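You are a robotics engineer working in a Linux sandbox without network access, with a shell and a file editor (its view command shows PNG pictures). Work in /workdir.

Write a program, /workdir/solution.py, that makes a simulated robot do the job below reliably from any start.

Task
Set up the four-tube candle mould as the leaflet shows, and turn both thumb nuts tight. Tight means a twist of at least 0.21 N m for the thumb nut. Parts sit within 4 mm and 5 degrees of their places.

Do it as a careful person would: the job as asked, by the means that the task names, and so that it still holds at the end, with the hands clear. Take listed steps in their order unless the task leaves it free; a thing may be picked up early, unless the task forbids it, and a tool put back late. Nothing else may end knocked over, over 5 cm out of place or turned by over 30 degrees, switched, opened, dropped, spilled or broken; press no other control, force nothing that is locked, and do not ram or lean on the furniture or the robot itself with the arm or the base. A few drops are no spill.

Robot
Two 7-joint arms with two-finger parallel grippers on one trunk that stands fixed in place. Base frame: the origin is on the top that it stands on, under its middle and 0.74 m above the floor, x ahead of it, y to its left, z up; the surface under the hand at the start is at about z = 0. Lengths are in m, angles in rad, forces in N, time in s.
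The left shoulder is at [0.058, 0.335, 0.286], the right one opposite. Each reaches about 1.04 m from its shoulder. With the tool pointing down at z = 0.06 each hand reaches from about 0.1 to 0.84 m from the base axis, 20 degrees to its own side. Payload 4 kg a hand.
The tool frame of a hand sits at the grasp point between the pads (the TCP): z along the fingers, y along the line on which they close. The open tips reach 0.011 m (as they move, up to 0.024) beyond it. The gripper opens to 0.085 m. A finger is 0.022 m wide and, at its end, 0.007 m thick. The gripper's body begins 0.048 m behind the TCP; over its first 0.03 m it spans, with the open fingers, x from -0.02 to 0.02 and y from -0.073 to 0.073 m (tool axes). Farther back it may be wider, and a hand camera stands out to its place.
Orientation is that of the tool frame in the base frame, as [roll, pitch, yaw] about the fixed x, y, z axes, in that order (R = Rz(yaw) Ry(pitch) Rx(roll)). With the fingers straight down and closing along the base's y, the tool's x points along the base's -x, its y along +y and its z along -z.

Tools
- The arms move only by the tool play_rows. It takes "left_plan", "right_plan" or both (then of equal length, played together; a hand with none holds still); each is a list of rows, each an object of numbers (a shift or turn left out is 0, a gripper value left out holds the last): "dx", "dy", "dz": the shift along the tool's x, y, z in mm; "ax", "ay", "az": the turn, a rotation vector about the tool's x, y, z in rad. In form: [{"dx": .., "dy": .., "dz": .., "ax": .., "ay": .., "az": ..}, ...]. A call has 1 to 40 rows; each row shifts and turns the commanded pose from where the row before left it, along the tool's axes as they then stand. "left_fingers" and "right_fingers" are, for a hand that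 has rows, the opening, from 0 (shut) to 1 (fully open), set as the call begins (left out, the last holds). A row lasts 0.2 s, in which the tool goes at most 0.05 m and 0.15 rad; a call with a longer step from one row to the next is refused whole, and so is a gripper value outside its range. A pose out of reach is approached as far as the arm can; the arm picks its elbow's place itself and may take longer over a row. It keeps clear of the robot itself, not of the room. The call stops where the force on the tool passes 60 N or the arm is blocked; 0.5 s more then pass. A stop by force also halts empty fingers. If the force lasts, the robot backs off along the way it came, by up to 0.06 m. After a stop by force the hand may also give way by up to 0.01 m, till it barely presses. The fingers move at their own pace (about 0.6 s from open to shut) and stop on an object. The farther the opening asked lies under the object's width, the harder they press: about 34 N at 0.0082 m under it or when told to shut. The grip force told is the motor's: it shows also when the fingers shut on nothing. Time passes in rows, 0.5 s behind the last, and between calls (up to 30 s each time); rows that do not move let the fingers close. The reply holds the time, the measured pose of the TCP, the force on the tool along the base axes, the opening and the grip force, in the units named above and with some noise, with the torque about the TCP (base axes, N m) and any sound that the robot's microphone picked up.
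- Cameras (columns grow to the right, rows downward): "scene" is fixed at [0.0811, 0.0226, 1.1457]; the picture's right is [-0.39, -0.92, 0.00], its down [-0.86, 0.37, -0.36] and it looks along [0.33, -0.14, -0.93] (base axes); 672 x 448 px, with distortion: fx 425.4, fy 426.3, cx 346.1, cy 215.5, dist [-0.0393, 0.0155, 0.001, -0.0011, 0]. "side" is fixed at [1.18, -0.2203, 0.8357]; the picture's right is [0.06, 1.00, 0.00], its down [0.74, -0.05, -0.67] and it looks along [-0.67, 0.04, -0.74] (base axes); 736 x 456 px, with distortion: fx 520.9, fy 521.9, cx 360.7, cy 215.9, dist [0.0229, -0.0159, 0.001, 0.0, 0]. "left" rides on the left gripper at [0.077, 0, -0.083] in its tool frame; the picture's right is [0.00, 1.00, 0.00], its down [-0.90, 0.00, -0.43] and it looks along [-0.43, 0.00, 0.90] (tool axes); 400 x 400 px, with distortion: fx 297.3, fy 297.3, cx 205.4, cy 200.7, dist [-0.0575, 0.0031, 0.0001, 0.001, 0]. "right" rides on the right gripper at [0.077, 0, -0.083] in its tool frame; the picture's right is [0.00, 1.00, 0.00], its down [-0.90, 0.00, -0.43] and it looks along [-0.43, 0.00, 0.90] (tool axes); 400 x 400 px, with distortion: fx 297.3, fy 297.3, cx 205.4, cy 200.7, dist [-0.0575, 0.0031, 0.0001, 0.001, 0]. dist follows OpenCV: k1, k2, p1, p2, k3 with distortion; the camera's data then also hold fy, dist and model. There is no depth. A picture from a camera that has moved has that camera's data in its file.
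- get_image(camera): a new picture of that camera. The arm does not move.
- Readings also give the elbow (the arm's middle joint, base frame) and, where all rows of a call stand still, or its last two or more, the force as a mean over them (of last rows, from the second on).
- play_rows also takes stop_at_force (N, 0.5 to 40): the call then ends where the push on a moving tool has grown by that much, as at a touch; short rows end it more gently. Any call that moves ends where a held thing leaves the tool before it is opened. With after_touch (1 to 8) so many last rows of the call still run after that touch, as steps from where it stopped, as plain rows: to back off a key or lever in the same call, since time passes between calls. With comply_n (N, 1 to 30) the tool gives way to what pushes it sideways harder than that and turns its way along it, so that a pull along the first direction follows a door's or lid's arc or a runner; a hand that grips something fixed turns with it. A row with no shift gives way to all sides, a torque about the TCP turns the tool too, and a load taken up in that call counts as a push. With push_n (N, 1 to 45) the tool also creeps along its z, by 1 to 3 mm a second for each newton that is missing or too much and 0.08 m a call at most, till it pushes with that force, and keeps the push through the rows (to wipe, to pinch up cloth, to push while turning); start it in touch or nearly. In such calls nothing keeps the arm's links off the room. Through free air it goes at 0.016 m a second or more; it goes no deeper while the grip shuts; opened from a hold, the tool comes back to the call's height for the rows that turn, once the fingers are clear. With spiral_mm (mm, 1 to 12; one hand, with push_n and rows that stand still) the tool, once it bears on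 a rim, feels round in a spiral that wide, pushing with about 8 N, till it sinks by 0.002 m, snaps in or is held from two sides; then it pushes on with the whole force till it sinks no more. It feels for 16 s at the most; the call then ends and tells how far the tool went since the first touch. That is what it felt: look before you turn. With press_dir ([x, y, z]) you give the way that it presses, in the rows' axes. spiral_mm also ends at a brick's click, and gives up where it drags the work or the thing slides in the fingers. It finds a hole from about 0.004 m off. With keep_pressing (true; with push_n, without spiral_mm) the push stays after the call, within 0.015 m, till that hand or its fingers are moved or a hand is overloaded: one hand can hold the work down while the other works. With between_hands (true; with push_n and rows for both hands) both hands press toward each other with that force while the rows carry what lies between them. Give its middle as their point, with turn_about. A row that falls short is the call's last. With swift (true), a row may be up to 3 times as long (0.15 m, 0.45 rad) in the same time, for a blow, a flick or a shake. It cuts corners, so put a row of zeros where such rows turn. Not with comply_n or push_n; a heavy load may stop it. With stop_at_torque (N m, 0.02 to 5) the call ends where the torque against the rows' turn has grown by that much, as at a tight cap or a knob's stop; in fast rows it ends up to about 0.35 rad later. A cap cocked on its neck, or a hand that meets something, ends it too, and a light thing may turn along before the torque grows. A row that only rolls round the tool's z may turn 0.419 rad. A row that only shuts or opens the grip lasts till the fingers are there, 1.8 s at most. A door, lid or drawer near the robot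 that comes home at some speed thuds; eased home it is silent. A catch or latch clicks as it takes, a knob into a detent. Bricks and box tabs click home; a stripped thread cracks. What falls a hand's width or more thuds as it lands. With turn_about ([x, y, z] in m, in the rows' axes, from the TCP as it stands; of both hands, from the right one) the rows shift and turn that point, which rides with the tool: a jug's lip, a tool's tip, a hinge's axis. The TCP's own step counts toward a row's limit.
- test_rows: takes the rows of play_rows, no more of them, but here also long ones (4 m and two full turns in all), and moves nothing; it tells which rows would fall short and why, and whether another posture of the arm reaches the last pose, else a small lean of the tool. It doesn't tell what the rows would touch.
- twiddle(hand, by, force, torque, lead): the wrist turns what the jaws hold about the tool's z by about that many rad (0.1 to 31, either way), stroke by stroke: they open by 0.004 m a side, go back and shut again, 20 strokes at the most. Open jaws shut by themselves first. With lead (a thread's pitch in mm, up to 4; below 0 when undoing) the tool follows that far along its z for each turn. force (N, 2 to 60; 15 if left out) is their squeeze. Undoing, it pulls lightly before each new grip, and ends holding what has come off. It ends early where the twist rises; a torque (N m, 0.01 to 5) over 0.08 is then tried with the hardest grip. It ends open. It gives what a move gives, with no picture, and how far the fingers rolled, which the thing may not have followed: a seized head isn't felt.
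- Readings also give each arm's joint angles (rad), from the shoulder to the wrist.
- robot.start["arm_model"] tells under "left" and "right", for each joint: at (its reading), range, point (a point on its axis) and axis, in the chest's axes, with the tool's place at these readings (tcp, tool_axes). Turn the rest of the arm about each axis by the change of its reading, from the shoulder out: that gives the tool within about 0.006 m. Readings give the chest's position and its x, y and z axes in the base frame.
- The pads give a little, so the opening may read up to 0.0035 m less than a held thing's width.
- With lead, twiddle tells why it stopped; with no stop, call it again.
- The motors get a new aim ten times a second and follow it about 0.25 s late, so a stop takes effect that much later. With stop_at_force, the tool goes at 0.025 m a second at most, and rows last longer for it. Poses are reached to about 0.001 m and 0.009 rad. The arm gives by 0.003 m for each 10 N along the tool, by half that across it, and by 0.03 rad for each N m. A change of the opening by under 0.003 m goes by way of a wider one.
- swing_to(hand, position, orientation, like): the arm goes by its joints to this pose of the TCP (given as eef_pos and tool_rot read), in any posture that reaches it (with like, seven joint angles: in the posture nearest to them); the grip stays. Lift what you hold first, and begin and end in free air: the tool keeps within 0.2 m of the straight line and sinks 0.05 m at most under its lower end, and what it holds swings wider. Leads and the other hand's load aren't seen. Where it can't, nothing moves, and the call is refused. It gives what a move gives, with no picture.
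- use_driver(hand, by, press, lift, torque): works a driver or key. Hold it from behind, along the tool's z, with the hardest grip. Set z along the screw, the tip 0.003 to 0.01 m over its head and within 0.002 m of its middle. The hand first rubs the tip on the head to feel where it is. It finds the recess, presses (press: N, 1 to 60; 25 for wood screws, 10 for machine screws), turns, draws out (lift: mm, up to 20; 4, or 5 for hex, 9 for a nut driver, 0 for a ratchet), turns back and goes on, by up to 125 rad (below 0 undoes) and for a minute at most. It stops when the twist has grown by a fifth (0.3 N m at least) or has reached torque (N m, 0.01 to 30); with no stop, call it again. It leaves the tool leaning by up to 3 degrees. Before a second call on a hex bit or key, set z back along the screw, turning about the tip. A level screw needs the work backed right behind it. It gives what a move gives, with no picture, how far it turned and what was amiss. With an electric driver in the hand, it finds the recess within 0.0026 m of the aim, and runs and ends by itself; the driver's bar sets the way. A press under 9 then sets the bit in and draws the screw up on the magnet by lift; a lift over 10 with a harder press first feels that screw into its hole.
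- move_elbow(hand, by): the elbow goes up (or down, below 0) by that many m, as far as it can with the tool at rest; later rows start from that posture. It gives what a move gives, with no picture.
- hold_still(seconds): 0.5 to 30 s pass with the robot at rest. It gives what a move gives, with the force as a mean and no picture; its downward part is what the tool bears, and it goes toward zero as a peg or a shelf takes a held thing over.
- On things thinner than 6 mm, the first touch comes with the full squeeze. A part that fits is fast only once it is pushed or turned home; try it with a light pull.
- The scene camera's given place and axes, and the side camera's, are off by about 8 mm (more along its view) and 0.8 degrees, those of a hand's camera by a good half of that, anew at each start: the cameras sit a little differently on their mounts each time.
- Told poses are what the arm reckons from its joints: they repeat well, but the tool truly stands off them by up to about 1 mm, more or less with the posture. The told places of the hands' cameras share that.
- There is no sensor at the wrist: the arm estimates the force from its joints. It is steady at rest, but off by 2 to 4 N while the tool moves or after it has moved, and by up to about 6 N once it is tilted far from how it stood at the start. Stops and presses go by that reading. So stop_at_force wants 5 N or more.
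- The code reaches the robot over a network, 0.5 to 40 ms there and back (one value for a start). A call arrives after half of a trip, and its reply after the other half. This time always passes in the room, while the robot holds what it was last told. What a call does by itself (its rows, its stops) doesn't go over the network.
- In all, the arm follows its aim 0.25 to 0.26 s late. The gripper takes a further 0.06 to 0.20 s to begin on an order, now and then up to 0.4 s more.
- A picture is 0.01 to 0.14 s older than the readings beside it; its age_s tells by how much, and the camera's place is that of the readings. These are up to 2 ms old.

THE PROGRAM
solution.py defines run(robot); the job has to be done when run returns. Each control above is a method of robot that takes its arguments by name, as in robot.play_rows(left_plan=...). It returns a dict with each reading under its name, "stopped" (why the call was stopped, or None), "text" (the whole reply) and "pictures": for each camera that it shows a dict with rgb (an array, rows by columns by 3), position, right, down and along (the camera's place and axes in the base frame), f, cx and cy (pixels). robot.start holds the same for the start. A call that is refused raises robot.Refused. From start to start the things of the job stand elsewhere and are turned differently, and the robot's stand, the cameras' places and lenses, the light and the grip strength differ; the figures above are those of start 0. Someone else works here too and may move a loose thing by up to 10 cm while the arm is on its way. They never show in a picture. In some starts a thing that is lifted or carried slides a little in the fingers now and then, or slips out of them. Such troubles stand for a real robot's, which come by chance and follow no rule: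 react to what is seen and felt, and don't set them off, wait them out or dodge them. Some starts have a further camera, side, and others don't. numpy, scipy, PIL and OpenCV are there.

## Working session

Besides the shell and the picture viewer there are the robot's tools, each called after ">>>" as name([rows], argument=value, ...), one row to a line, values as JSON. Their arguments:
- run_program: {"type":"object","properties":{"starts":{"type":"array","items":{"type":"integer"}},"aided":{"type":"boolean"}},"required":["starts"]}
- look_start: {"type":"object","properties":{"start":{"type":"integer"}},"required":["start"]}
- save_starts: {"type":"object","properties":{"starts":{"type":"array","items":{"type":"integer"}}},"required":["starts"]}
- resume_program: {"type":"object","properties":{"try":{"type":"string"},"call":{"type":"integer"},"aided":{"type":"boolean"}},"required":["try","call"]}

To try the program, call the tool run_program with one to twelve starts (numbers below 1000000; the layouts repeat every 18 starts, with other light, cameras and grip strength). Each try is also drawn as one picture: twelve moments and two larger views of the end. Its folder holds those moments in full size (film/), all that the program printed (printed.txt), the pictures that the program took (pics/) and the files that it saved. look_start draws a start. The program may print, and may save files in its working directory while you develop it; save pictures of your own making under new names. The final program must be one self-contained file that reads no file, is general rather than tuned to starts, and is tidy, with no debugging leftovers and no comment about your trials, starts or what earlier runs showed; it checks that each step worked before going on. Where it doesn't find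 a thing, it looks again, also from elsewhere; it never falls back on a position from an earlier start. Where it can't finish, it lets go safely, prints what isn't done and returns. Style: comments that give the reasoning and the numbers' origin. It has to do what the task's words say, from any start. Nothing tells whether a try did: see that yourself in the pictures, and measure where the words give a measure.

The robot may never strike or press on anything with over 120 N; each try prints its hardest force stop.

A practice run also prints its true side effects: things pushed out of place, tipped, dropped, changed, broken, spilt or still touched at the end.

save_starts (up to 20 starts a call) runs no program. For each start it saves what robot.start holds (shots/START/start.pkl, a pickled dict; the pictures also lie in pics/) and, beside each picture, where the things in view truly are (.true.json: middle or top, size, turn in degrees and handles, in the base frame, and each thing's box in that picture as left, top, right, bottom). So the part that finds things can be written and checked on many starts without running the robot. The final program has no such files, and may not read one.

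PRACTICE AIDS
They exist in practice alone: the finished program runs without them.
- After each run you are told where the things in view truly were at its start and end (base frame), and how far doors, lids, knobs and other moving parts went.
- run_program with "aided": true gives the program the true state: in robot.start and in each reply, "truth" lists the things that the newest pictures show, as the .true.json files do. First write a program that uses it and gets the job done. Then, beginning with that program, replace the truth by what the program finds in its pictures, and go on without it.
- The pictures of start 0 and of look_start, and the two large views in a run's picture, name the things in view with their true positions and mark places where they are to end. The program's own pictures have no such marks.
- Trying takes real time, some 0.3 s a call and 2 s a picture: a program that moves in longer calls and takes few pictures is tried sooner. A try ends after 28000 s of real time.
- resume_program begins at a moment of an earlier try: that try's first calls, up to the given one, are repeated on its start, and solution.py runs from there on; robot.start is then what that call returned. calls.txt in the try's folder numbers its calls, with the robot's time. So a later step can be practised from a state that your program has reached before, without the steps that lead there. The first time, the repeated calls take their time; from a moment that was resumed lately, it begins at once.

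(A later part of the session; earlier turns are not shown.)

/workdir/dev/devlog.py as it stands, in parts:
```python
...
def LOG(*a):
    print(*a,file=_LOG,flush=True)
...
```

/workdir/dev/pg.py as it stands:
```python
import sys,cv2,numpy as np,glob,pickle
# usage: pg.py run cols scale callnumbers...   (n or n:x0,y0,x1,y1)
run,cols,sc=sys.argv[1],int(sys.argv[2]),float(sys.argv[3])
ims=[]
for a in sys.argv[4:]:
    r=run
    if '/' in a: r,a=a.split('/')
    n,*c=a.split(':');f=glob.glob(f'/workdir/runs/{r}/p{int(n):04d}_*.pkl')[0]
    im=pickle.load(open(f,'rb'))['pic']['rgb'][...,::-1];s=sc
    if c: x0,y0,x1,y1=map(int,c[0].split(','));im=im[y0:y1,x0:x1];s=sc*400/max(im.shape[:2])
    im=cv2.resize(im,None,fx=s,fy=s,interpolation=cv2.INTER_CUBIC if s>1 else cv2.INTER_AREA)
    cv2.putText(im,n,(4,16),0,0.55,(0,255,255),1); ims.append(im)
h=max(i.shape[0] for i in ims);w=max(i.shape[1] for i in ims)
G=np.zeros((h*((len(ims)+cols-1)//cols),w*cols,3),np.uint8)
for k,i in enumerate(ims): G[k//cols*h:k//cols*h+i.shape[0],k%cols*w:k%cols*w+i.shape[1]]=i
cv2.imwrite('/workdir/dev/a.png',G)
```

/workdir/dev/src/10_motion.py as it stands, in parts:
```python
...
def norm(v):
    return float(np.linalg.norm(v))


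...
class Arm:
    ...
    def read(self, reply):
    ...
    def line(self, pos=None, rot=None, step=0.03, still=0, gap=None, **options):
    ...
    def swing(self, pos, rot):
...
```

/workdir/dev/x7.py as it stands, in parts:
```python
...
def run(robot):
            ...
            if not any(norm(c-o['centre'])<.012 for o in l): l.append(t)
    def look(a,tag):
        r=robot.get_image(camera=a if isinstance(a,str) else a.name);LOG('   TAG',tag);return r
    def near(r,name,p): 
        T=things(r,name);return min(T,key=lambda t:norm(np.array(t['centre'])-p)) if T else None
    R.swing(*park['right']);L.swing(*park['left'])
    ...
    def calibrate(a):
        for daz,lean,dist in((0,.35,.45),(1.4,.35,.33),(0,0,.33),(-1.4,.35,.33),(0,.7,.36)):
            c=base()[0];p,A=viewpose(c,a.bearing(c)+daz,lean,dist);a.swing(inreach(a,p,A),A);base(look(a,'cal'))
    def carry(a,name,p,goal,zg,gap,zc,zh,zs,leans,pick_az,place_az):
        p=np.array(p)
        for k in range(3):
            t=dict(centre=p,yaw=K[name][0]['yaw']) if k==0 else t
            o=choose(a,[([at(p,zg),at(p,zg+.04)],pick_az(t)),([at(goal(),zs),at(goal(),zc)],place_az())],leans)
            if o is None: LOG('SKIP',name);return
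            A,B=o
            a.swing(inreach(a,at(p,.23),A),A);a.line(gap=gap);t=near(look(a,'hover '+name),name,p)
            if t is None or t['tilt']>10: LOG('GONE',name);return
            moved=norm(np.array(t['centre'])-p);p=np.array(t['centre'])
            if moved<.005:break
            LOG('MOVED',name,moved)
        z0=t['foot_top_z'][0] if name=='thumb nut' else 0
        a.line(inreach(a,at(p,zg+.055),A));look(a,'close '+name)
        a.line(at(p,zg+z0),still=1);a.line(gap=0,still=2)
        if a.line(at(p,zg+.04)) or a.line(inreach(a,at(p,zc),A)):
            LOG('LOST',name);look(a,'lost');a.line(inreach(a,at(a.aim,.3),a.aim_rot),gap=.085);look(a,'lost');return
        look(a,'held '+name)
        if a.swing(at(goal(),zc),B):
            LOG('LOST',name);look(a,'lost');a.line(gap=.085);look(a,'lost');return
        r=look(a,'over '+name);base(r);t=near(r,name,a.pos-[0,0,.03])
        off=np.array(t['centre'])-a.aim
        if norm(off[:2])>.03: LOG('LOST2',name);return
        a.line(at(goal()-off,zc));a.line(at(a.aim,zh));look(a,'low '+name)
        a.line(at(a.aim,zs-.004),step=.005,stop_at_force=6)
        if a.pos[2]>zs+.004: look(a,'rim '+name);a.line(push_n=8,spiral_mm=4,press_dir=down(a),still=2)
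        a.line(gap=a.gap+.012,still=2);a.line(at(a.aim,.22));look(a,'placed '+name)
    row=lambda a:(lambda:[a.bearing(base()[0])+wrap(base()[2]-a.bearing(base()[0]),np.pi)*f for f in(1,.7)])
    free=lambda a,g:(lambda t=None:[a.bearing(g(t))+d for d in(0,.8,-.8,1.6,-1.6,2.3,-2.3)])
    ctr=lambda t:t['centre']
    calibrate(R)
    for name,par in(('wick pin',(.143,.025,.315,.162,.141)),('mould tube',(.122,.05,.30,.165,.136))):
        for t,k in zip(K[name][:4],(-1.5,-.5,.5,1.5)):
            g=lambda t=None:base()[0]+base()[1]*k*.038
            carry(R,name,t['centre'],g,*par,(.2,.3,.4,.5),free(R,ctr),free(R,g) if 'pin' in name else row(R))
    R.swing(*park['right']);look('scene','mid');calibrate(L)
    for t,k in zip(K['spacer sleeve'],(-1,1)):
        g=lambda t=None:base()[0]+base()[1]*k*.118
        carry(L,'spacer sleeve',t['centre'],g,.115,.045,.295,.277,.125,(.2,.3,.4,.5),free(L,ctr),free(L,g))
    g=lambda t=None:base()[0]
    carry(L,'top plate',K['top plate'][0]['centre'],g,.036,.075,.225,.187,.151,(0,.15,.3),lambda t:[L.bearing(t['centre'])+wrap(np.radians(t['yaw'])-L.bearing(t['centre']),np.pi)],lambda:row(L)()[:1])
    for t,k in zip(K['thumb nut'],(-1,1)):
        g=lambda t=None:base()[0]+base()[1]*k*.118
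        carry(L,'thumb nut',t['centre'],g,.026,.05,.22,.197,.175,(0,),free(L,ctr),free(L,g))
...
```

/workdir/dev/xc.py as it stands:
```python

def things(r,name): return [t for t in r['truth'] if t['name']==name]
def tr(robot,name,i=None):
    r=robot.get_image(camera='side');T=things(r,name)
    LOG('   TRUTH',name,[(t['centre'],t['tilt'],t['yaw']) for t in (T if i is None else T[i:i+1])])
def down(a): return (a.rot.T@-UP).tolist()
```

>>> run_program(starts=[0,1,3,7,8,10,14,16], aided=true)

```text
start 0: the program ran to its end; ended at 373 s after 277 calls; force stops 0; side effects: none; picture: runs/011_start0/film.png
truly, at the start (base frame, m): mould base middle [0.501, 0.004, 0.082], turned 31.0 degrees; wick pin middle [0.762, -0.145, 0.083], turned 131.0 degrees; mould tube middle [0.827, -0.22, 0.069], turned 131.0 degrees; wick pin middle [0.712, -0.188, 0.083], turned 131.0 degrees; mould tube middle [0.777, -0.263, 0.069], turned 131.0 degrees; wick pin middle [0.662, -0.231, 0.083], turned 131.0 degrees; mould tube middle [0.727, -0.306, 0.069], turned 131.0 degrees; wick pin middle [0.612, -0.274, 0.083], turned 131.0 degrees; mould tube middle [0.677, -0.349, 0.069], turned 131.0 degrees; top plate middle [0.284, 0.18, 0.03], turned -144.0 degrees; spacer sleeve middle [0.206, 0.247, 0.068], turned 126.0 degrees; spacer sleeve middle [0.149, 0.206, 0.068], turned 126.0 degrees; thumb nut middle [0.33, 0.315, 0.017], turned 170.0 degrees; thumb nut middle [0.502, 0.174, 0.008], turned 146.0 degrees; stock carton middle [0.077, -0.789, 0.311], turned 136.0 degrees; pan board middle [0.246, 0.233, 0.012], turned 126.0 degrees
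truly, at the end (base frame, m): mould base middle [0.501, 0.004, 0.082], turned 31.0 degrees; wick pin middle [0.452, -0.025, 0.081], turned 154.0 degrees; mould tube middle [0.453, -0.026, 0.083], turned 154.0 degrees; wick pin middle [0.485, -0.006, 0.081], turned 156.0 degrees; mould tube middle [0.485, -0.007, 0.083], turned 156.0 degrees; wick pin middle [0.517, 0.014, 0.081], turned 159.0 degrees; mould tube middle [0.517, 0.014, 0.083], turned 160.0 degrees; wick pin middle [0.55, 0.033, 0.081], turned 162.0 degrees; mould tube middle [0.55, 0.033, 0.083], turned 164.0 degrees; top plate middle [0.501, 0.004, 0.145], turned -149.0 degrees; spacer sleeve middle [0.4, -0.057, 0.078], turned -25.0 degrees; spacer sleeve middle [0.603, 0.064, 0.078], turned 22.0 degrees; thumb nut middle [0.4, -0.056, 0.157], turned 124.0 degrees; thumb nut middle [0.603, 0.064, 0.157], turned 139.0 degrees; tube board middle [0.726, -0.255, 0.012], turned 131.0 degrees

start 1: the program ran to its end; ended at 341 s after 256 calls; force stops 0; side effects: none; picture: runs/011_start1/film.png
truly, at the start (base frame, m): mould base middle [0.552, -0.086, 0.082], turned -119.0 degrees; wick pin middle [0.731, -0.129, 0.083], turned 143.0 degrees; mould tube middle [0.811, -0.189, 0.069], turned 143.0 degrees; wick pin middle [0.692, -0.182, 0.083], turned 143.0 degrees; mould tube middle [0.772, -0.242, 0.069], turned 143.0 degrees; wick pin middle [0.652, -0.235, 0.083], turned 143.0 degrees; mould tube middle [0.733, -0.295, 0.069], turned 143.0 degrees; wick pin middle [0.613, -0.288, 0.083], turned 143.0 degrees; mould tube middle [0.693, -0.348, 0.069], turned 143.0 degrees; top plate middle [0.361, 0.105, 0.03], turned -147.0 degrees; spacer sleeve middle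 [0.286, 0.175, 0.068], turned 123.0 degrees; spacer sleeve middle [0.227, 0.136, 0.068], turned 123.0 degrees; thumb nut middle [0.345, 0.254, 0.017], turned -131.0 degrees; thumb nut middle [0.207, 0.335, 0.008], turned -157.0 degrees; pan board middle [0.326, 0.159, 0.012], turned 123.0 degrees; mould leaflet middle [0.264, -0.216, 0.133], turned 131.0 degrees
truly, at the end (base frame, m): mould base middle [0.552, -0.086, 0.082], turned -119.0 degrees; wick pin middle [0.579, -0.036, 0.081], turned 159.0 degrees; mould tube middle [0.579, -0.036, 0.083], turned -166.0 degrees; wick pin middle [0.562, -0.07, 0.081], turned 158.0 degrees; mould tube middle [0.562, -0.07, 0.083], turned -163.0 degrees; wick pin middle [0.543, -0.102, 0.081], turned 160.0 degrees; mould tube middle [0.543, -0.102, 0.083], turned -159.0 degrees; wick pin middle [0.525, -0.136, 0.081], turned 161.0 degrees; mould tube middle [0.524, -0.136, 0.083], turned -154.0 degrees; top plate middle [0.552, -0.086, 0.145], turned 61.0 degrees; spacer sleeve middle [0.609, 0.017, 0.078], turned 82.0 degrees; spacer sleeve middle [0.494, -0.189, 0.078], turned 31.0 degrees; thumb nut middle [0.61, 0.017, 0.157], turned -145.0 degrees; thumb nut middle [0.207, 0.335, 0.008], turned -157.0 degrees; tube board middle [0.72, -0.245, 0.012], turned 143.0 degrees

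start 3: the program ran to its end; ended at 365 s after 258 calls; force stops 0; side effects: none; picture: runs/011_start3/film.png
truly, at the start (base frame, m): mould base middle [0.481, -0.025, 0.082], turned 48.0 degrees; wick pin middle [0.702, -0.112, 0.083], turned 150.0 degrees; mould tube middle [0.788, -0.162, 0.069], turned 150.0 degrees; wick pin middle [0.669, -0.169, 0.083], turned 150.0 degrees; mould tube middle [0.755, -0.219, 0.069], turned 150.0 degrees; wick pin middle [0.635, -0.226, 0.083], turned 150.0 degrees; mould tube middle [0.721, -0.276, 0.069], turned 150.0 degrees; wick pin middle [0.602, -0.282, 0.083], turned 150.0 degrees; mould tube middle [0.688, -0.333, 0.069], turned 150.0 degrees; top plate middle [0.299, 0.169, 0.03], turned -133.0 degrees; spacer sleeve middle [0.209, 0.22, 0.068], turned 137.0 degrees; spacer sleeve middle [0.161, 0.169, 0.068], turned 137.0 degrees; thumb nut middle [0.143, 0.249, 0.017], turned -139.0 degrees; thumb nut middle [0.41, 0.324, 0.008], turned 70.0 degrees; mould leaflet middle [0.294, -0.245, 0.133], turned 140.0 degrees; tube board middle [0.704, -0.228, 0.012], turned 150.0 degrees
truly, at the end (base frame, m): mould base middle [0.481, -0.025, 0.082], turned 49.0 degrees; wick pin middle [0.443, -0.068, 0.081], turned 165.0 degrees; mould tube middle [0.443, -0.068, 0.083], turned -176.0 degrees; wick pin middle [0.468, -0.039, 0.081], turned 170.0 degrees; mould tube middle [0.468, -0.039, 0.083], turned -172.0 degrees; wick pin middle [0.494, -0.011, 0.081], turned 176.0 degrees; mould tube middle [0.494, -0.011, 0.083], turned -167.0 degrees; wick pin middle [0.519, 0.018, 0.081], turned -179.0 degrees; mould tube middle [0.519, 0.018, 0.083], turned -162.0 degrees; top plate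 middle [0.48, -0.025, 0.145], turned -131.0 degrees; spacer sleeve middle [0.403, -0.113, 0.078], turned -11.0 degrees; spacer sleeve middle [0.559, 0.063, 0.078], turned 37.0 degrees; thumb nut middle [0.143, 0.249, 0.017], turned -139.0 degrees; thumb nut middle [0.559, 0.063, 0.157], turned 44.0 degrees; tube board middle [0.704, -0.228, 0.012], turned 150.0 degrees; mould leaflet middle [0.294, -0.245, 0.133], turned 140.0 degrees

start 7: the program crashed; ended at 38 s after 11 calls; force stops 0; side effects: none; picture: runs/011_start7/film.png
truly, at the start (base frame, m): mould base middle [0.427, -0.09, 0.082], turned -54.0 degrees; wick pin middle [0.74, -0.136, 0.083], turned 145.0 degrees; mould tube middle [0.822, -0.194, 0.069], turned 145.0 degrees; wick pin middle [0.702, -0.19, 0.083], turned 145.0 degrees; mould tube middle [0.784, -0.248, 0.069], turned 145.0 degrees; wick pin middle [0.664, -0.244, 0.083], turned 145.0 degrees; mould tube middle [0.746, -0.302, 0.069], turned 145.0 degrees; wick pin middle [0.626, -0.298, 0.083], turned 145.0 degrees; mould tube middle [0.708, -0.356, 0.069], turned 145.0 degrees; top plate middle [0.311, 0.213, 0.03], turned -128.0 degrees; spacer sleeve middle [0.217, 0.255, 0.068], turned 142.0 degrees; spacer sleeve middle [0.173, 0.2, 0.068], turned 142.0 degrees; thumb nut middle [0.174, 0.316, 0.017], turned 106.0 degrees; thumb nut middle [0.32, 0.06, 0.008], turned 86.0 degrees; stock carton middle [0.077, -0.789, 0.311], turned 136.0 degrees; pan board middle [0.26, 0.253, 0.012], turned 142.0 degrees
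truly, at the end (base frame, m): mould base middle [0.427, -0.09, 0.082], turned -54.0 degrees; wick pin middle [0.74, -0.136, 0.083], turned 145.0 degrees; mould tube middle [0.822, -0.194, 0.069], turned 145.0 degrees; wick pin middle [0.702, -0.19, 0.083], turned 145.0 degrees; mould tube middle [0.784, -0.248, 0.069], turned 145.0 degrees; wick pin middle [0.664, -0.244, 0.083], turned 145.0 degrees; mould tube middle [0.746, -0.302, 0.069], turned 145.0 degrees; wick pin middle [0.626, -0.298, 0.083], turned 145.0 degrees; mould tube middle [0.708, -0.356, 0.069], turned 145.0 degrees; top plate middle [0.311, 0.213, 0.03], turned -128.0 degrees; spacer sleeve middle [0.217, 0.255, 0.068], turned 142.0 degrees; spacer sleeve middle [0.173, 0.2, 0.068], turned 142.0 degrees; thumb nut middle [0.174, 0.316, 0.017], turned 106.0 degrees; thumb nut middle [0.32, 0.06, 0.008], turned 86.0 degrees; mould leaflet middle [0.283, -0.205, 0.133], turned 133.0 degrees; pan board middle [0.26, 0.253, 0.012], turned 142.0 degrees
Traceback (most recent call last):
  File "solution.py", line 254, in run
    try: _run(_Spy(robot))
         ~~~~^^^^^^^^^^^^^
  File "solution.py", line 206, in run
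    calibrate(R)
    ~~~~~~~~~^^^
  File "solution.py", line 175, in calibrate
    c=base()[0];p,A=viewpose(c,a.bearing(c)+daz,lean,dist);a.swing(inreach(a,p,A),A);base(look(a,'cal'))
                                                           ~~~~~~~^^^^^^^^^^^^^^^^^^
  File "solution.py", line 131, in swing
    raise Trouble("out of reach")
<run_path>.Trouble: out of reach

start 8: the program ran to its end; ended at 362 s after 239 calls; force stops 0; side effects: none; picture: runs/011_start8/film.png
truly, at the start (base frame, m): mould base middle [0.547, 0.044, 0.082], turned 133.0 degrees; wick pin middle [0.74, -0.127, 0.083], turned 129.0 degrees; mould tube middle [0.802, -0.206, 0.069], turned 129.0 degrees; wick pin middle [0.688, -0.169, 0.083], turned 129.0 degrees; mould tube middle [0.751, -0.247, 0.069], turned 129.0 degrees; wick pin middle [0.637, -0.21, 0.083], turned 129.0 degrees; mould tube middle [0.699, -0.288, 0.069], turned 129.0 degrees; wick pin middle [0.585, -0.251, 0.083], turned 129.0 degrees; mould tube middle [0.648, -0.329, 0.069], turned 129.0 degrees; top plate middle [0.326, 0.171, 0.03], turned -142.0 degrees; spacer sleeve middle [0.245, 0.235, 0.068], turned 128.0 degrees; spacer sleeve middle [0.19, 0.192, 0.068], turned 128.0 degrees; thumb nut middle [0.392, -0.066, 0.008], turned 45.0 degrees; thumb nut middle [0.086, 0.183, 0.008], turned 27.0 degrees; mould leaflet middle [0.258, -0.221, 0.133], turned 137.0 degrees; pan board middle [0.286, 0.223, 0.012], turned 128.0 degrees
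truly, at the end (base frame, m): mould base middle [0.547, 0.044, 0.082], turned 133.0 degrees; wick pin middle [0.586, 0.002, 0.081], turned 143.0 degrees; mould tube middle [0.586, 0.002, 0.083], turned 72.0 degrees; wick pin middle [0.56, 0.03, 0.081], turned 147.0 degrees; mould tube middle [0.56, 0.031, 0.083], turned 75.0 degrees; wick pin middle [0.534, 0.058, 0.081], turned 155.0 degrees; mould tube middle [0.534, 0.058, 0.083], turned 78.0 degrees; wick pin middle [0.508, 0.086, 0.081], turned 163.0 degrees; mould tube middle [0.508, 0.086, 0.083], turned 82.0 degrees; top plate middle [0.548, 0.044, 0.145], turned 133.0 degrees; spacer sleeve middle [0.627, -0.043, 0.078], turned -10.0 degrees; spacer sleeve middle [0.467, 0.13, 0.078], turned 17.0 degrees; thumb nut middle [0.392, -0.066, 0.008], turned 45.0 degrees; thumb nut middle [0.086, 0.183, 0.008], turned 27.0 degrees; tube board middle [0.7, -0.236, 0.012], turned 129.0 degrees

start 10: the program crashed; ended at 37 s after 11 calls; force stops 0; side effects: none; picture: runs/011_start10/film.png
truly, at the start (base frame, m): mould base middle [0.406, 0.033, 0.082], turned 35.0 degrees; wick pin middle [0.732, -0.129, 0.083], turned 136.0 degrees; mould tube middle [0.804, -0.198, 0.069], turned 136.0 degrees; wick pin middle [0.687, -0.177, 0.083], turned 136.0 degrees; mould tube middle [0.759, -0.246, 0.069], turned 136.0 degrees; wick pin middle [0.641, -0.224, 0.083], turned 136.0 degrees; mould tube middle [0.713, -0.294, 0.069], turned 136.0 degrees; wick pin middle [0.595, -0.272, 0.083], turned 136.0 degrees; mould tube middle [0.667, -0.341, 0.069], turned 136.0 degrees; top plate middle [0.28, 0.168, 0.03], turned -140.0 degrees; spacer sleeve middle [0.197, 0.228, 0.068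], turned 130.0 degrees; spacer sleeve middle [0.143, 0.183, 0.068], turned 130.0 degrees; thumb nut middle [0.22, 0.308, 0.017], turned 79.0 degrees; thumb nut middle [0.156, 0.291, 0.017], turned 68.0 degrees; mould leaflet middle [0.281, -0.244, 0.133], turned 134.0 degrees; pan board middle [0.238, 0.218, 0.012], turned 130.0 degrees
truly, at the end (base frame, m): mould base middle [0.406, 0.033, 0.082], turned 35.0 degrees; wick pin middle [0.732, -0.129, 0.083], turned 136.0 degrees; mould tube middle [0.804, -0.198, 0.069], turned 136.0 degrees; wick pin middle [0.687, -0.177, 0.083], turned 136.0 degrees; mould tube middle [0.759, -0.246, 0.069], turned 136.0 degrees; wick pin middle [0.641, -0.224, 0.083], turned 136.0 degrees; mould tube middle [0.713, -0.294, 0.069], turned 136.0 degrees; wick pin middle [0.595, -0.272, 0.083], turned 136.0 degrees; mould tube middle [0.667, -0.341, 0.069], turned 136.0 degrees; top plate middle [0.28, 0.168, 0.03], turned -140.0 degrees; spacer sleeve middle [0.197, 0.228, 0.068], turned 130.0 degrees; spacer sleeve middle [0.143, 0.183, 0.068], turned 130.0 degrees; thumb nut middle [0.22, 0.308, 0.017], turned 79.0 degrees; thumb nut middle [0.156, 0.291, 0.017], turned 68.0 degrees; pan board middle [0.238, 0.218, 0.012], turned 130.0 degrees; mould leaflet middle [0.281, -0.244, 0.133], turned 134.0 degrees
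Traceback (most recent call last):
  File "solution.py", line 254, in run
    try: _run(_Spy(robot))
         ~~~~^^^^^^^^^^^^^
  File "solution.py", line 206, in run
    calibrate(R)
    ~~~~~~~~~^^^
  File "solution.py", line 175, in calibrate
    c=base()[0];p,A=viewpose(c,a.bearing(c)+daz,lean,dist);a.swing(inreach(a,p,A),A);base(look(a,'cal'))
                                                           ~~~~~~~^^^^^^^^^^^^^^^^^^
  File "solution.py", line 131, in swing
    raise Trouble("out of reach")
<run_path>.Trouble: out of reach

start 14: the program crashed; ended at 37 s after 11 calls; force stops 0; side effects: none; picture: runs/011_start14/film.png
truly, at the start (base frame, m): mould base middle [0.448, -0.02, 0.082], turned 117.0 degrees; wick pin middle [0.741, -0.111, 0.083], turned 144.0 degrees; mould tube middle [0.822, -0.17, 0.069], turned 144.0 degrees; wick pin middle [0.703, -0.165, 0.083], turned 144.0 degrees; mould tube middle [0.784, -0.223, 0.069], turned 144.0 degrees; wick pin middle [0.664, -0.219, 0.083], turned 144.0 degrees; mould tube middle [0.745, -0.277, 0.069], turned 144.0 degrees; wick pin middle [0.625, -0.272, 0.083], turned 144.0 degrees; mould tube middle [0.707, -0.331, 0.069], turned 144.0 degrees; top plate middle [0.308, 0.207, 0.03], turned -139.0 degrees; spacer sleeve middle [0.224, 0.266, 0.068], turned 131.0 degrees; spacer sleeve middle [0.171, 0.221, 0.068], turned 131.0 degrees; thumb nut middle [0.626, 0.02, 0.008], turned -58.0 degrees; thumb nut middle [0.206, 0.309, 0.017], turned 6.0 degrees; mould leaflet middle [0.264, -0.225, 0.133], turned 141.0 degrees; tube board middle [0.732, -0.227, 0.012], turned 144.0 degrees
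truly, at the end (base frame, m): mould base middle [0.448, -0.02, 0.082], turned 117.0 degrees; wick pin middle [0.741, -0.111, 0.083], turned 144.0 degrees; mould tube middle [0.822, -0.17, 0.069], turned 144.0 degrees; wick pin middle [0.703, -0.165, 0.083], turned 144.0 degrees; mould tube middle [0.784, -0.223, 0.069], turned 144.0 degrees; wick pin middle [0.664, -0.219, 0.083], turned 144.0 degrees; mould tube middle [0.745, -0.277, 0.069], turned 144.0 degrees; wick pin middle [0.625, -0.272, 0.083], turned 144.0 degrees; mould tube middle [0.707, -0.331, 0.069], turned 144.0 degrees; top plate middle [0.308, 0.207, 0.03], turned -139.0 degrees; spacer sleeve middle [0.224, 0.266, 0.068], turned 131.0 degrees; spacer sleeve middle [0.171, 0.221, 0.068], turned 131.0 degrees; thumb nut middle [0.626, 0.02, 0.008], turned -58.0 degrees; thumb nut middle [0.206, 0.309, 0.017], turned 6.0 degrees; mould leaflet middle [0.264, -0.225, 0.133], turned 141.0 degrees; pan board middle [0.266, 0.256, 0.012], turned 131.0 degrees
Traceback (most recent call last):
  File "solution.py", line 254, in run
    try: _run(_Spy(robot))
         ~~~~^^^^^^^^^^^^^
  File "solution.py", line 206, in run
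    calibrate(R)
    ~~~~~~~~~^^^
  File "solution.py", line 175, in calibrate
    c=base()[0];p,A=viewpose(c,a.bearing(c)+daz,lean,dist);a.swing(inreach(a,p,A),A);base(look(a,'cal'))
                                                           ~~~~~~~^^^^^^^^^^^^^^^^^^
  File "solution.py", line 131, in swing
    raise Trouble("out of reach")
<run_path>.Trouble: out of reach

start 16: the program ran to its end; ended at 362 s after 251 calls; force stops 0; side effects: none; picture: runs/011_start16/film.png
truly, at the start (base frame, m): mould base middle [0.518, -0.025, 0.082], turned 165.0 degrees; wick pin middle [0.781, -0.154, 0.083], turned 133.0 degrees; mould tube middle [0.848, -0.228, 0.069], turned 133.0 degrees; wick pin middle [0.732, -0.199, 0.083], turned 133.0 degrees; mould tube middle [0.8, -0.272, 0.069], turned 133.0 degrees; wick pin middle [0.684, -0.243, 0.083], turned 133.0 degrees; mould tube middle [0.751, -0.317, 0.069], turned 133.0 degrees; wick pin middle [0.635, -0.288, 0.083], turned 133.0 degrees; mould tube middle [0.703, -0.362, 0.069], turned 133.0 degrees; top plate middle [0.313, 0.202, 0.03], turned -139.0 degrees; spacer sleeve middle [0.228, 0.26, 0.068], turned 131.0 degrees; spacer sleeve middle [0.175, 0.214, 0.068], turned 131.0 degrees; thumb nut middle [0.19, 0.331, 0.017], turned -90.0 degrees; thumb nut middle [0.463, 0.197, 0.008], turned 121.0 degrees; pan board middle [0.27, 0.251, 0.012], turned 131.0 degrees; stock carton middle [0.077, -0.789, 0.311], turned 136.0 degrees
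truly, at the end (base frame, m): mould base middle [0.518, -0.025, 0.082], turned 165.0 degrees; wick pin middle [0.574, -0.039, 0.081], turned 148.0 degrees; mould tube middle [0.574, -0.039, 0.083], turned 110.0 degrees; wick pin middle [0.536, -0.03, 0.081], turned 154.0 degrees; mould tube middle [0.536, -0.03, 0.083], turned 113.0 degrees; wick pin middle [0.5, -0.02, 0.081], turned 164.0 degrees; mould tube middle [0.499, -0.02, 0.083], turned 116.0 degrees; wick pin middle [0.463, -0.01, 0.081], turned 168.0 degrees; mould tube middle [0.464, -0.01, 0.083], turned 120.0 degrees; top plate middle [0.519, -0.024, 0.145], turned 165.0 degrees; spacer sleeve middle [0.632, -0.056, 0.078], turned -12.0 degrees; spacer sleeve middle [0.405, 0.006, 0.078], turned 1.0 degrees; thumb nut middle [0.19, 0.331, 0.017], turned -90.0 degrees; thumb nut middle [0.402, 0.145, 0.008], turned 117.0 degrees; tube board middle [0.748, -0.265, 0.012], turned 133.0 degrees
```

```bash
cd /workdir; grep -E 'SKIP|GONE|MOVED|LOST|REFUSED|rim' runs/011*/log.txt | cut -c1-200
```

```text
runs/011_start0/log.txt:   TAG rim spacer sleeve
runs/011_start1/log.txt:SKIP thumb nut
runs/011_start16/log.txt:   TAG rim top plate
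runs/011_start16/log.txt:SKIP thumb nut
runs/011_start16/log.txt:LOST2 thumb nut
runs/011_start3/log.txt:   TAG rim top plate
runs/011_start3/log.txt:SKIP thumb nut
runs/011_start8/log.txt:   TAG rim wick pin
runs/011_start8/log.txt:SKIP thumb nut
runs/011_start8/log.txt:SKIP thumb nut
```

```bash
cd /workdir/dev; cat > ev.py <<'EOF'
# events from the truth stream: things moving while not held, slides while held
import sys,pickle,glob,numpy as np
from scipy.spatial.transform import Rotation as Rot
np.set_printoptions(precision=1,suppress=True)
for run in sorted(glob.glob(f'/workdir/runs/{sys.argv[1]}*')):
    C=pickle.load(open(run+'/calls.pkl','rb'));prev=None;last=None;rel={}
    print(run[14:],len(C))
    for n,name,r in C:
        T=r.get('truth') or []
        if 'left_eef_pos' in r:
            held=set()
            for h in('left','right'):
                p=np.array(r[h+'_eef_pos']);R=Rot.from_euler('xyz',r[h+'_tool_rot']).as_matrix()
                if r[h+'_grasp_force']>10:
                    g=r[h+'_finger_gap'];nm='none' if g<.0015 else 'wick pin' if g<.01 else 'spacer sleeve' if g<.022 else 'mould tube' if g<.028 else 'thumb nut' if g<.04 else 'top plate'
                    c=[t for t in T if t['name']==nm];held.add(nm)
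                    if c:
                        t=min(c,key=lambda t:np.linalg.norm((np.array(t['centre'])-p)[:2]));o=R.T@(np.array(t['centre'])-p)*1e3
                        if h in rel and (np.linalg.norm(o-rel[h][0])>2.2 or abs(t['tilt']-rel[h][1])>1): print('  ',n,'slide',nm,o-rel[h][0],'tilt',t['tilt'],'z',p[2]);rel.pop(h)
                        rel.setdefault(h,(o,t['tilt']))
                else: rel.pop(h,None)
            if prev and len(prev)==len(T):
                for a,b in zip(prev,T):
                    d=(np.array(b['centre'])-a['centre'])*1e3
                    if a['name']==b['name'] and a['name'] not in held and np.linalg.norm(d)>3: print('  ',n,name,'moved',a['name'],a['centre'],d,a['yaw'],b['yaw'],b['tilt'],'L',r['left_eef_pos'],'R',r['right_eef_pos'])
        prev=T
EOF
python3 ev.py 011; ./lg 011_start16 | tail -16; for s in 0 8 3 16; do ./lg 011_start$s | grep -B2 -A1 'rim'; done
```

```text
011_start0 277
   234 play_rows moved top plate [0.501, 0.004, 0.148] [ 0.  0. -3.] -149.0 -149.0 0 L [0.4997, 0.0041, 0.1543] R [0.5802, -0.4502, 0.3599]
011_start1 256
   207 slide spacer sleeve [-0.2  2.1  1.3] tilt 0 z 0.2948
   250 play_rows moved top plate [0.552, -0.086, 0.148] [ 0.  0. -3.] 61.0 61.0 0 L [0.6093, 0.0175, 0.1757] R [0.5801, -0.45, 0.3603]
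011_start10 11
011_start14 11
011_start16 251
   229 slide top plate [-0.1  0.4  2.8] tilt 0 z 0.1875
   233 play_rows moved wick pin [0.463, -0.011, 0.081] [1. 3. 1.] 168.0 168.0 1 L [0.5213, -0.0226, 0.1529] R [0.5795, -0.4502, 0.3599]
   242 play_rows moved thumb nut [0.461, 0.196, 0.008] [-59. -51.   0.] 121.0 117.0 0 L [0.4631, 0.1969, 0.0256] R [0.5795, -0.4502, 0.3599]
011_start3 258
   233 play_rows moved wick pin [0.444, -0.068, 0.081] [-2.  2.  1.] 165.0 165.0 2 L [0.4777, -0.0223, 0.1514] R [0.5802, -0.4501, 0.3599]
   233 play_rows moved wick pin [0.494, -0.012, 0.081] [-2.  2.  1.] 176.0 176.0 2 L [0.4777, -0.0223, 0.1514] R [0.5802, -0.4501, 0.3599]
   233 play_rows moved mould tube [0.495, -0.012, 0.083] [-2.  2.  1.] -167.0 -167.0 2 L [0.4777, -0.0223, 0.1514] R [0.5802, -0.4501, 0.3599]
   234 play_rows moved wick pin [0.492, -0.01, 0.082] [ 2. -2. -1.] 176.0 176.0 0 L [0.4787, -0.0236, 0.1509] R [0.5802, -0.4501, 0.3599]
   234 play_rows moved wick pin [0.518, 0.019, 0.082] [ 2. -2. -1.] -179.0 -179.0 0 L [0.4787, -0.0236, 0.1509] R [0.5802, -0.4501, 0.3599]
   234 play_rows moved top plate [0.477, -0.023, 0.146] [ 3. -3. -1.] -132.0 -132.0 0 L [0.4787, -0.0236, 0.1509] R [0.5802, -0.4501, 0.3599]
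011_start7 11
011_start8 239
#237 [346] swing l {} p [462.6 197.4 230.9] r [ 3.14 0. -0.32] F [-0.3 -1.4 -0.1] g 64.9 0.0 q [ 0.32 0.35 0.01 1.69 -0. 1.1 0.01]
#238 [347] l {f: 0.588, n: 1} p [463. 196.9 230. ] r [ 3.14 0. -0.32] F [-0.1 -0.8 0.2] g 50.0 0.1
 TAG hover thumb nut
#240 [349] l {n: 5} p [463.3 196.5 81.1] r [ 3.14 0.002 -0.32 ] F [ 2. -1.4 1. ] g 50.0 0.0
 TAG close thumb nut
#242 [350] l {n: 3} p [463.1 196.9 25.6] r [ 3.14 0.002 -0.32 ] F [ 0.6 -0.1 -0.5] g 50.0 0.0
#243 [352] l {f: 0.0, n: 3} p [463.1 196.9 25.7] r [ 3.14 0.002 -0.32 ] F [ 0.6 0. -0.6] g 0.0 23.9
#244 [353] l {n: 2} p [462.2 197. 66.2] r [ 3.14 0. -0.32] F [1.5 0.2 0.3] g 0.0 24.0
#245 [355] l {n: 6} p [462.6 197.5 220.7] r [ 3.14 0. -0.32] F [ 0.3 0.4 -0.2] g 0.0 24.3
 TAG held thumb nut
#247 [357] swing l {} p [403.9 5. 219.4] r [ 3.14 0. -0.756] F [ 1.3 0.7 -0.6] g 0.0 23.7 q [ 0.74 0.46 -0.02 1.54 0.01 1.13 -0. ]
 TAG over thumb nut
LOST2 thumb nut
#249 [358] l {n: 3} p [403.8 5.9 300.5] r [-3.142 -0.002 -0.757] F [-1. 0.1 0.4] g 0.0 24.3
#250 [362] swing l {} p [319.9 550.5 359.8] r [3.138 0. 0.6 ] F [ 0.4 -0.6 0.4] g 0.0 24.2 q [-0.62 0.06 0.1 1.62 -0.01 1.46 0.12]
 TAG end
 TAG low spacer sleeve
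#193 [259] l {stop_at_force: 6, n: 32} p [401.2 -57.6 159. ] r [ 3.141 -0.298 -0.847] F [1.2 0.5 1.4] g 17.7 34.1 STOP26 touch
 TAG rim spacer sleeve
#195 [271] l {push_n: 8, spiral_mm: 4, n: 3} p [400.1 -57.4 125.5] r [-3.136 -0.313 -0.843] F [0.2 0.2 0.4] g 17.7 33.9 the left tool went since the first touch: [-0.001, 0.0002, 0.0001] STOP3 it sank and bears again, or is held from two sides
 TAG low wick pin
#48 [79] r {stop_at_force: 6, n: 6} p [560.6 29.2 150. ] r [-3.14 -0.202 0.622] F [-2.6 0.2 -2.2] g 3.3 34.5 STOP5 touch
 TAG rim wick pin
#50 [97] r {push_n: 8, spiral_mm: 4, n: 3} p [560. 29.7 140.1] r [ 3.142 -0.204 0.644] F [-3.2 -1.7 6.4] g 3.3 34.7 the right tool went since the first touch: [0.0, 0.0004, -0.0006]
 TAG low top plate
#231 [318] l {stop_at_force: 6, n: 9} p [481.5 -25.3 156.4] r [-3.142 0.002 0.84 ] F [ 1.4 -0.7 -2. ] g 52.0 42.3 STOP9 touch
 TAG rim top plate
#233 [335] l {push_n: 8, spiral_mm: 4, n: 3} p [477.7 -22.3 151.4] r [3.131 0.011 0.836] F [11.7 3. 6.7] g 52.0 42.3 the left tool went since the first touch: [-0.0038, 0.003, -0.0026]
 TAG low top plate
#231 [323] l {stop_at_force: 6, n: 9} p [517.6 -25.6 157. ] r [ 3.142 -0.002 -0.263] F [-0.1 -0.5 -2.3] g 52.1 31.0 STOP9 touch
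 TAG rim top plate
#233 [341] l {push_n: 8, spiral_mm: 4, n: 3} p [521.3 -22.6 152.9] r [ 3.124 0.004 -0.3 ] F [-3.4 -6.5 5.3] g 52.5 30.9 the left tool went since the first touch: [0.0028, 0.0028, -0.0008]
```

```bash
cd /workdir/dev; cat > tags.py <<'EOF'
import re,sys,glob,pickle
def tags(run):
    L=open(f'/workdir/runs/{run}/log.txt').read().split('\n');out=[]
    for a,b in zip(L,L[1:]):
        m=re.match(r'#(\d+) PIC (\w+)',a)
        if m and b.startswith('   TAG'): out.append((int(m[1]),m[2],b[7:]))
    return out
def load(run,n):
    return pickle.load(open(glob.glob(f'/workdir/runs/{run}/p{n:04d}_*.pkl')[0],'rb'))
if __name__=='__main__':
    run=sys.argv[1];T=tags(run)
    print(*[f"{run}/{[n for n,c,t in T if t==w+' '+p][int(sys.argv[2]) if p!='top plate' else 0]}" for p in sys.argv[3].split(',') for w in sys.argv[4].split(',')])
EOF
python3 pg.py 011_start8 4 1.0 $(python3 tags.py 011_start8 1 "wick pin,mould tube,spacer sleeve" hover,over,low,placed)
```

```text
(no output)
```

View /workdir/dev/a.png

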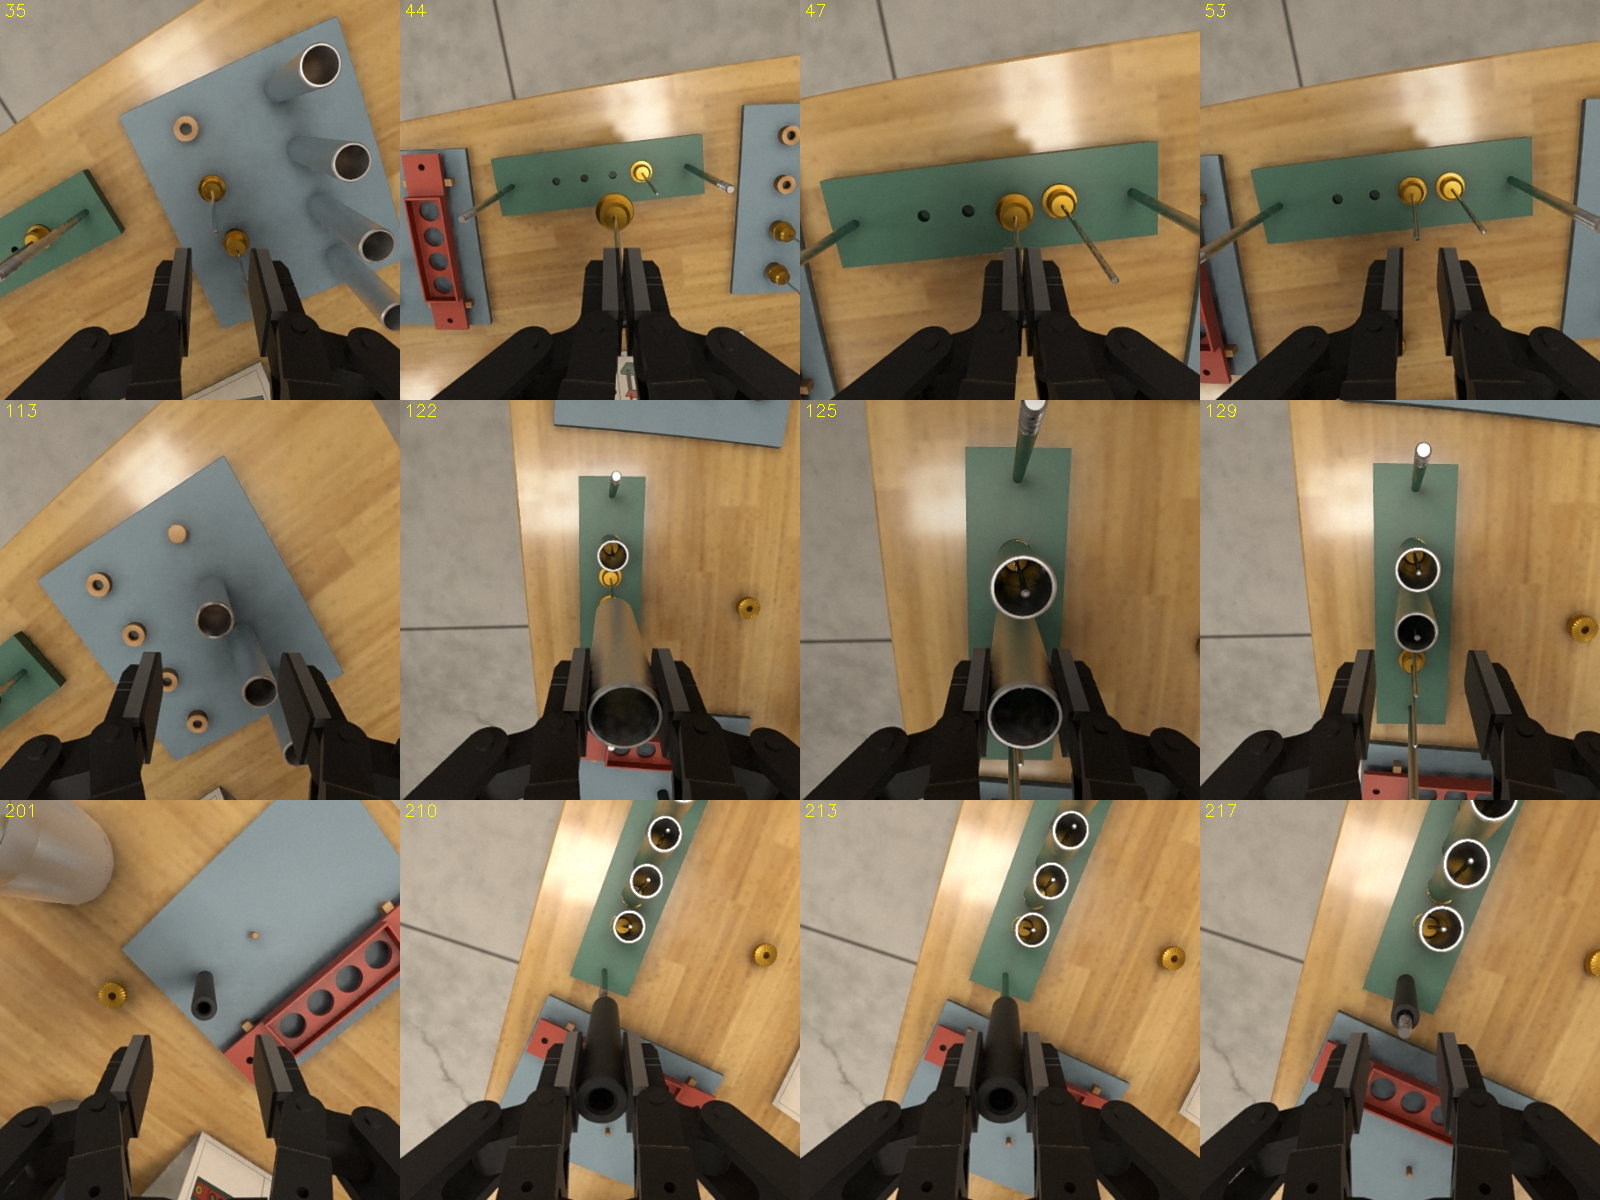

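```bash
cd /workdir/dev; python3 - <<'EOF'
s=open('x7.py').read()
s=s.replace("    def look(a,tag):\n","    def look(a,tag):\n        if tag not in('survey','lost','end'): return robot._last\n")
s=s.replace("LOG('   TAG',tag);return r","LOG('   TAG',tag)\n        if tag=='lost' and a.gap>.07: a.swing(*park[a.name]);look('scene','survey')\n        return r")
s=s.replace("    calibrate(R)\n","").replace(";calibrate(L)","")
s=s.replace("a.line(gap=.085);","a.line(gap=.085,still=2);")
s=s.replace("stop_at_force=6","stop_at_force=9").replace("if a.pos[2]>zs+.004:","if a.pos[2]>zs+.004 and name!='top plate':")
s=s.replace("LOG('LOST2',name);return","LOG('LOST2',name);a.line(gap=.085,still=2);look(a,'lost');return")
open('x8.py','w').write(s)
EOF
cat src/10_motion.py xc.py x8.py devlog.py > ../solution.py
```

```text
(no output)
```

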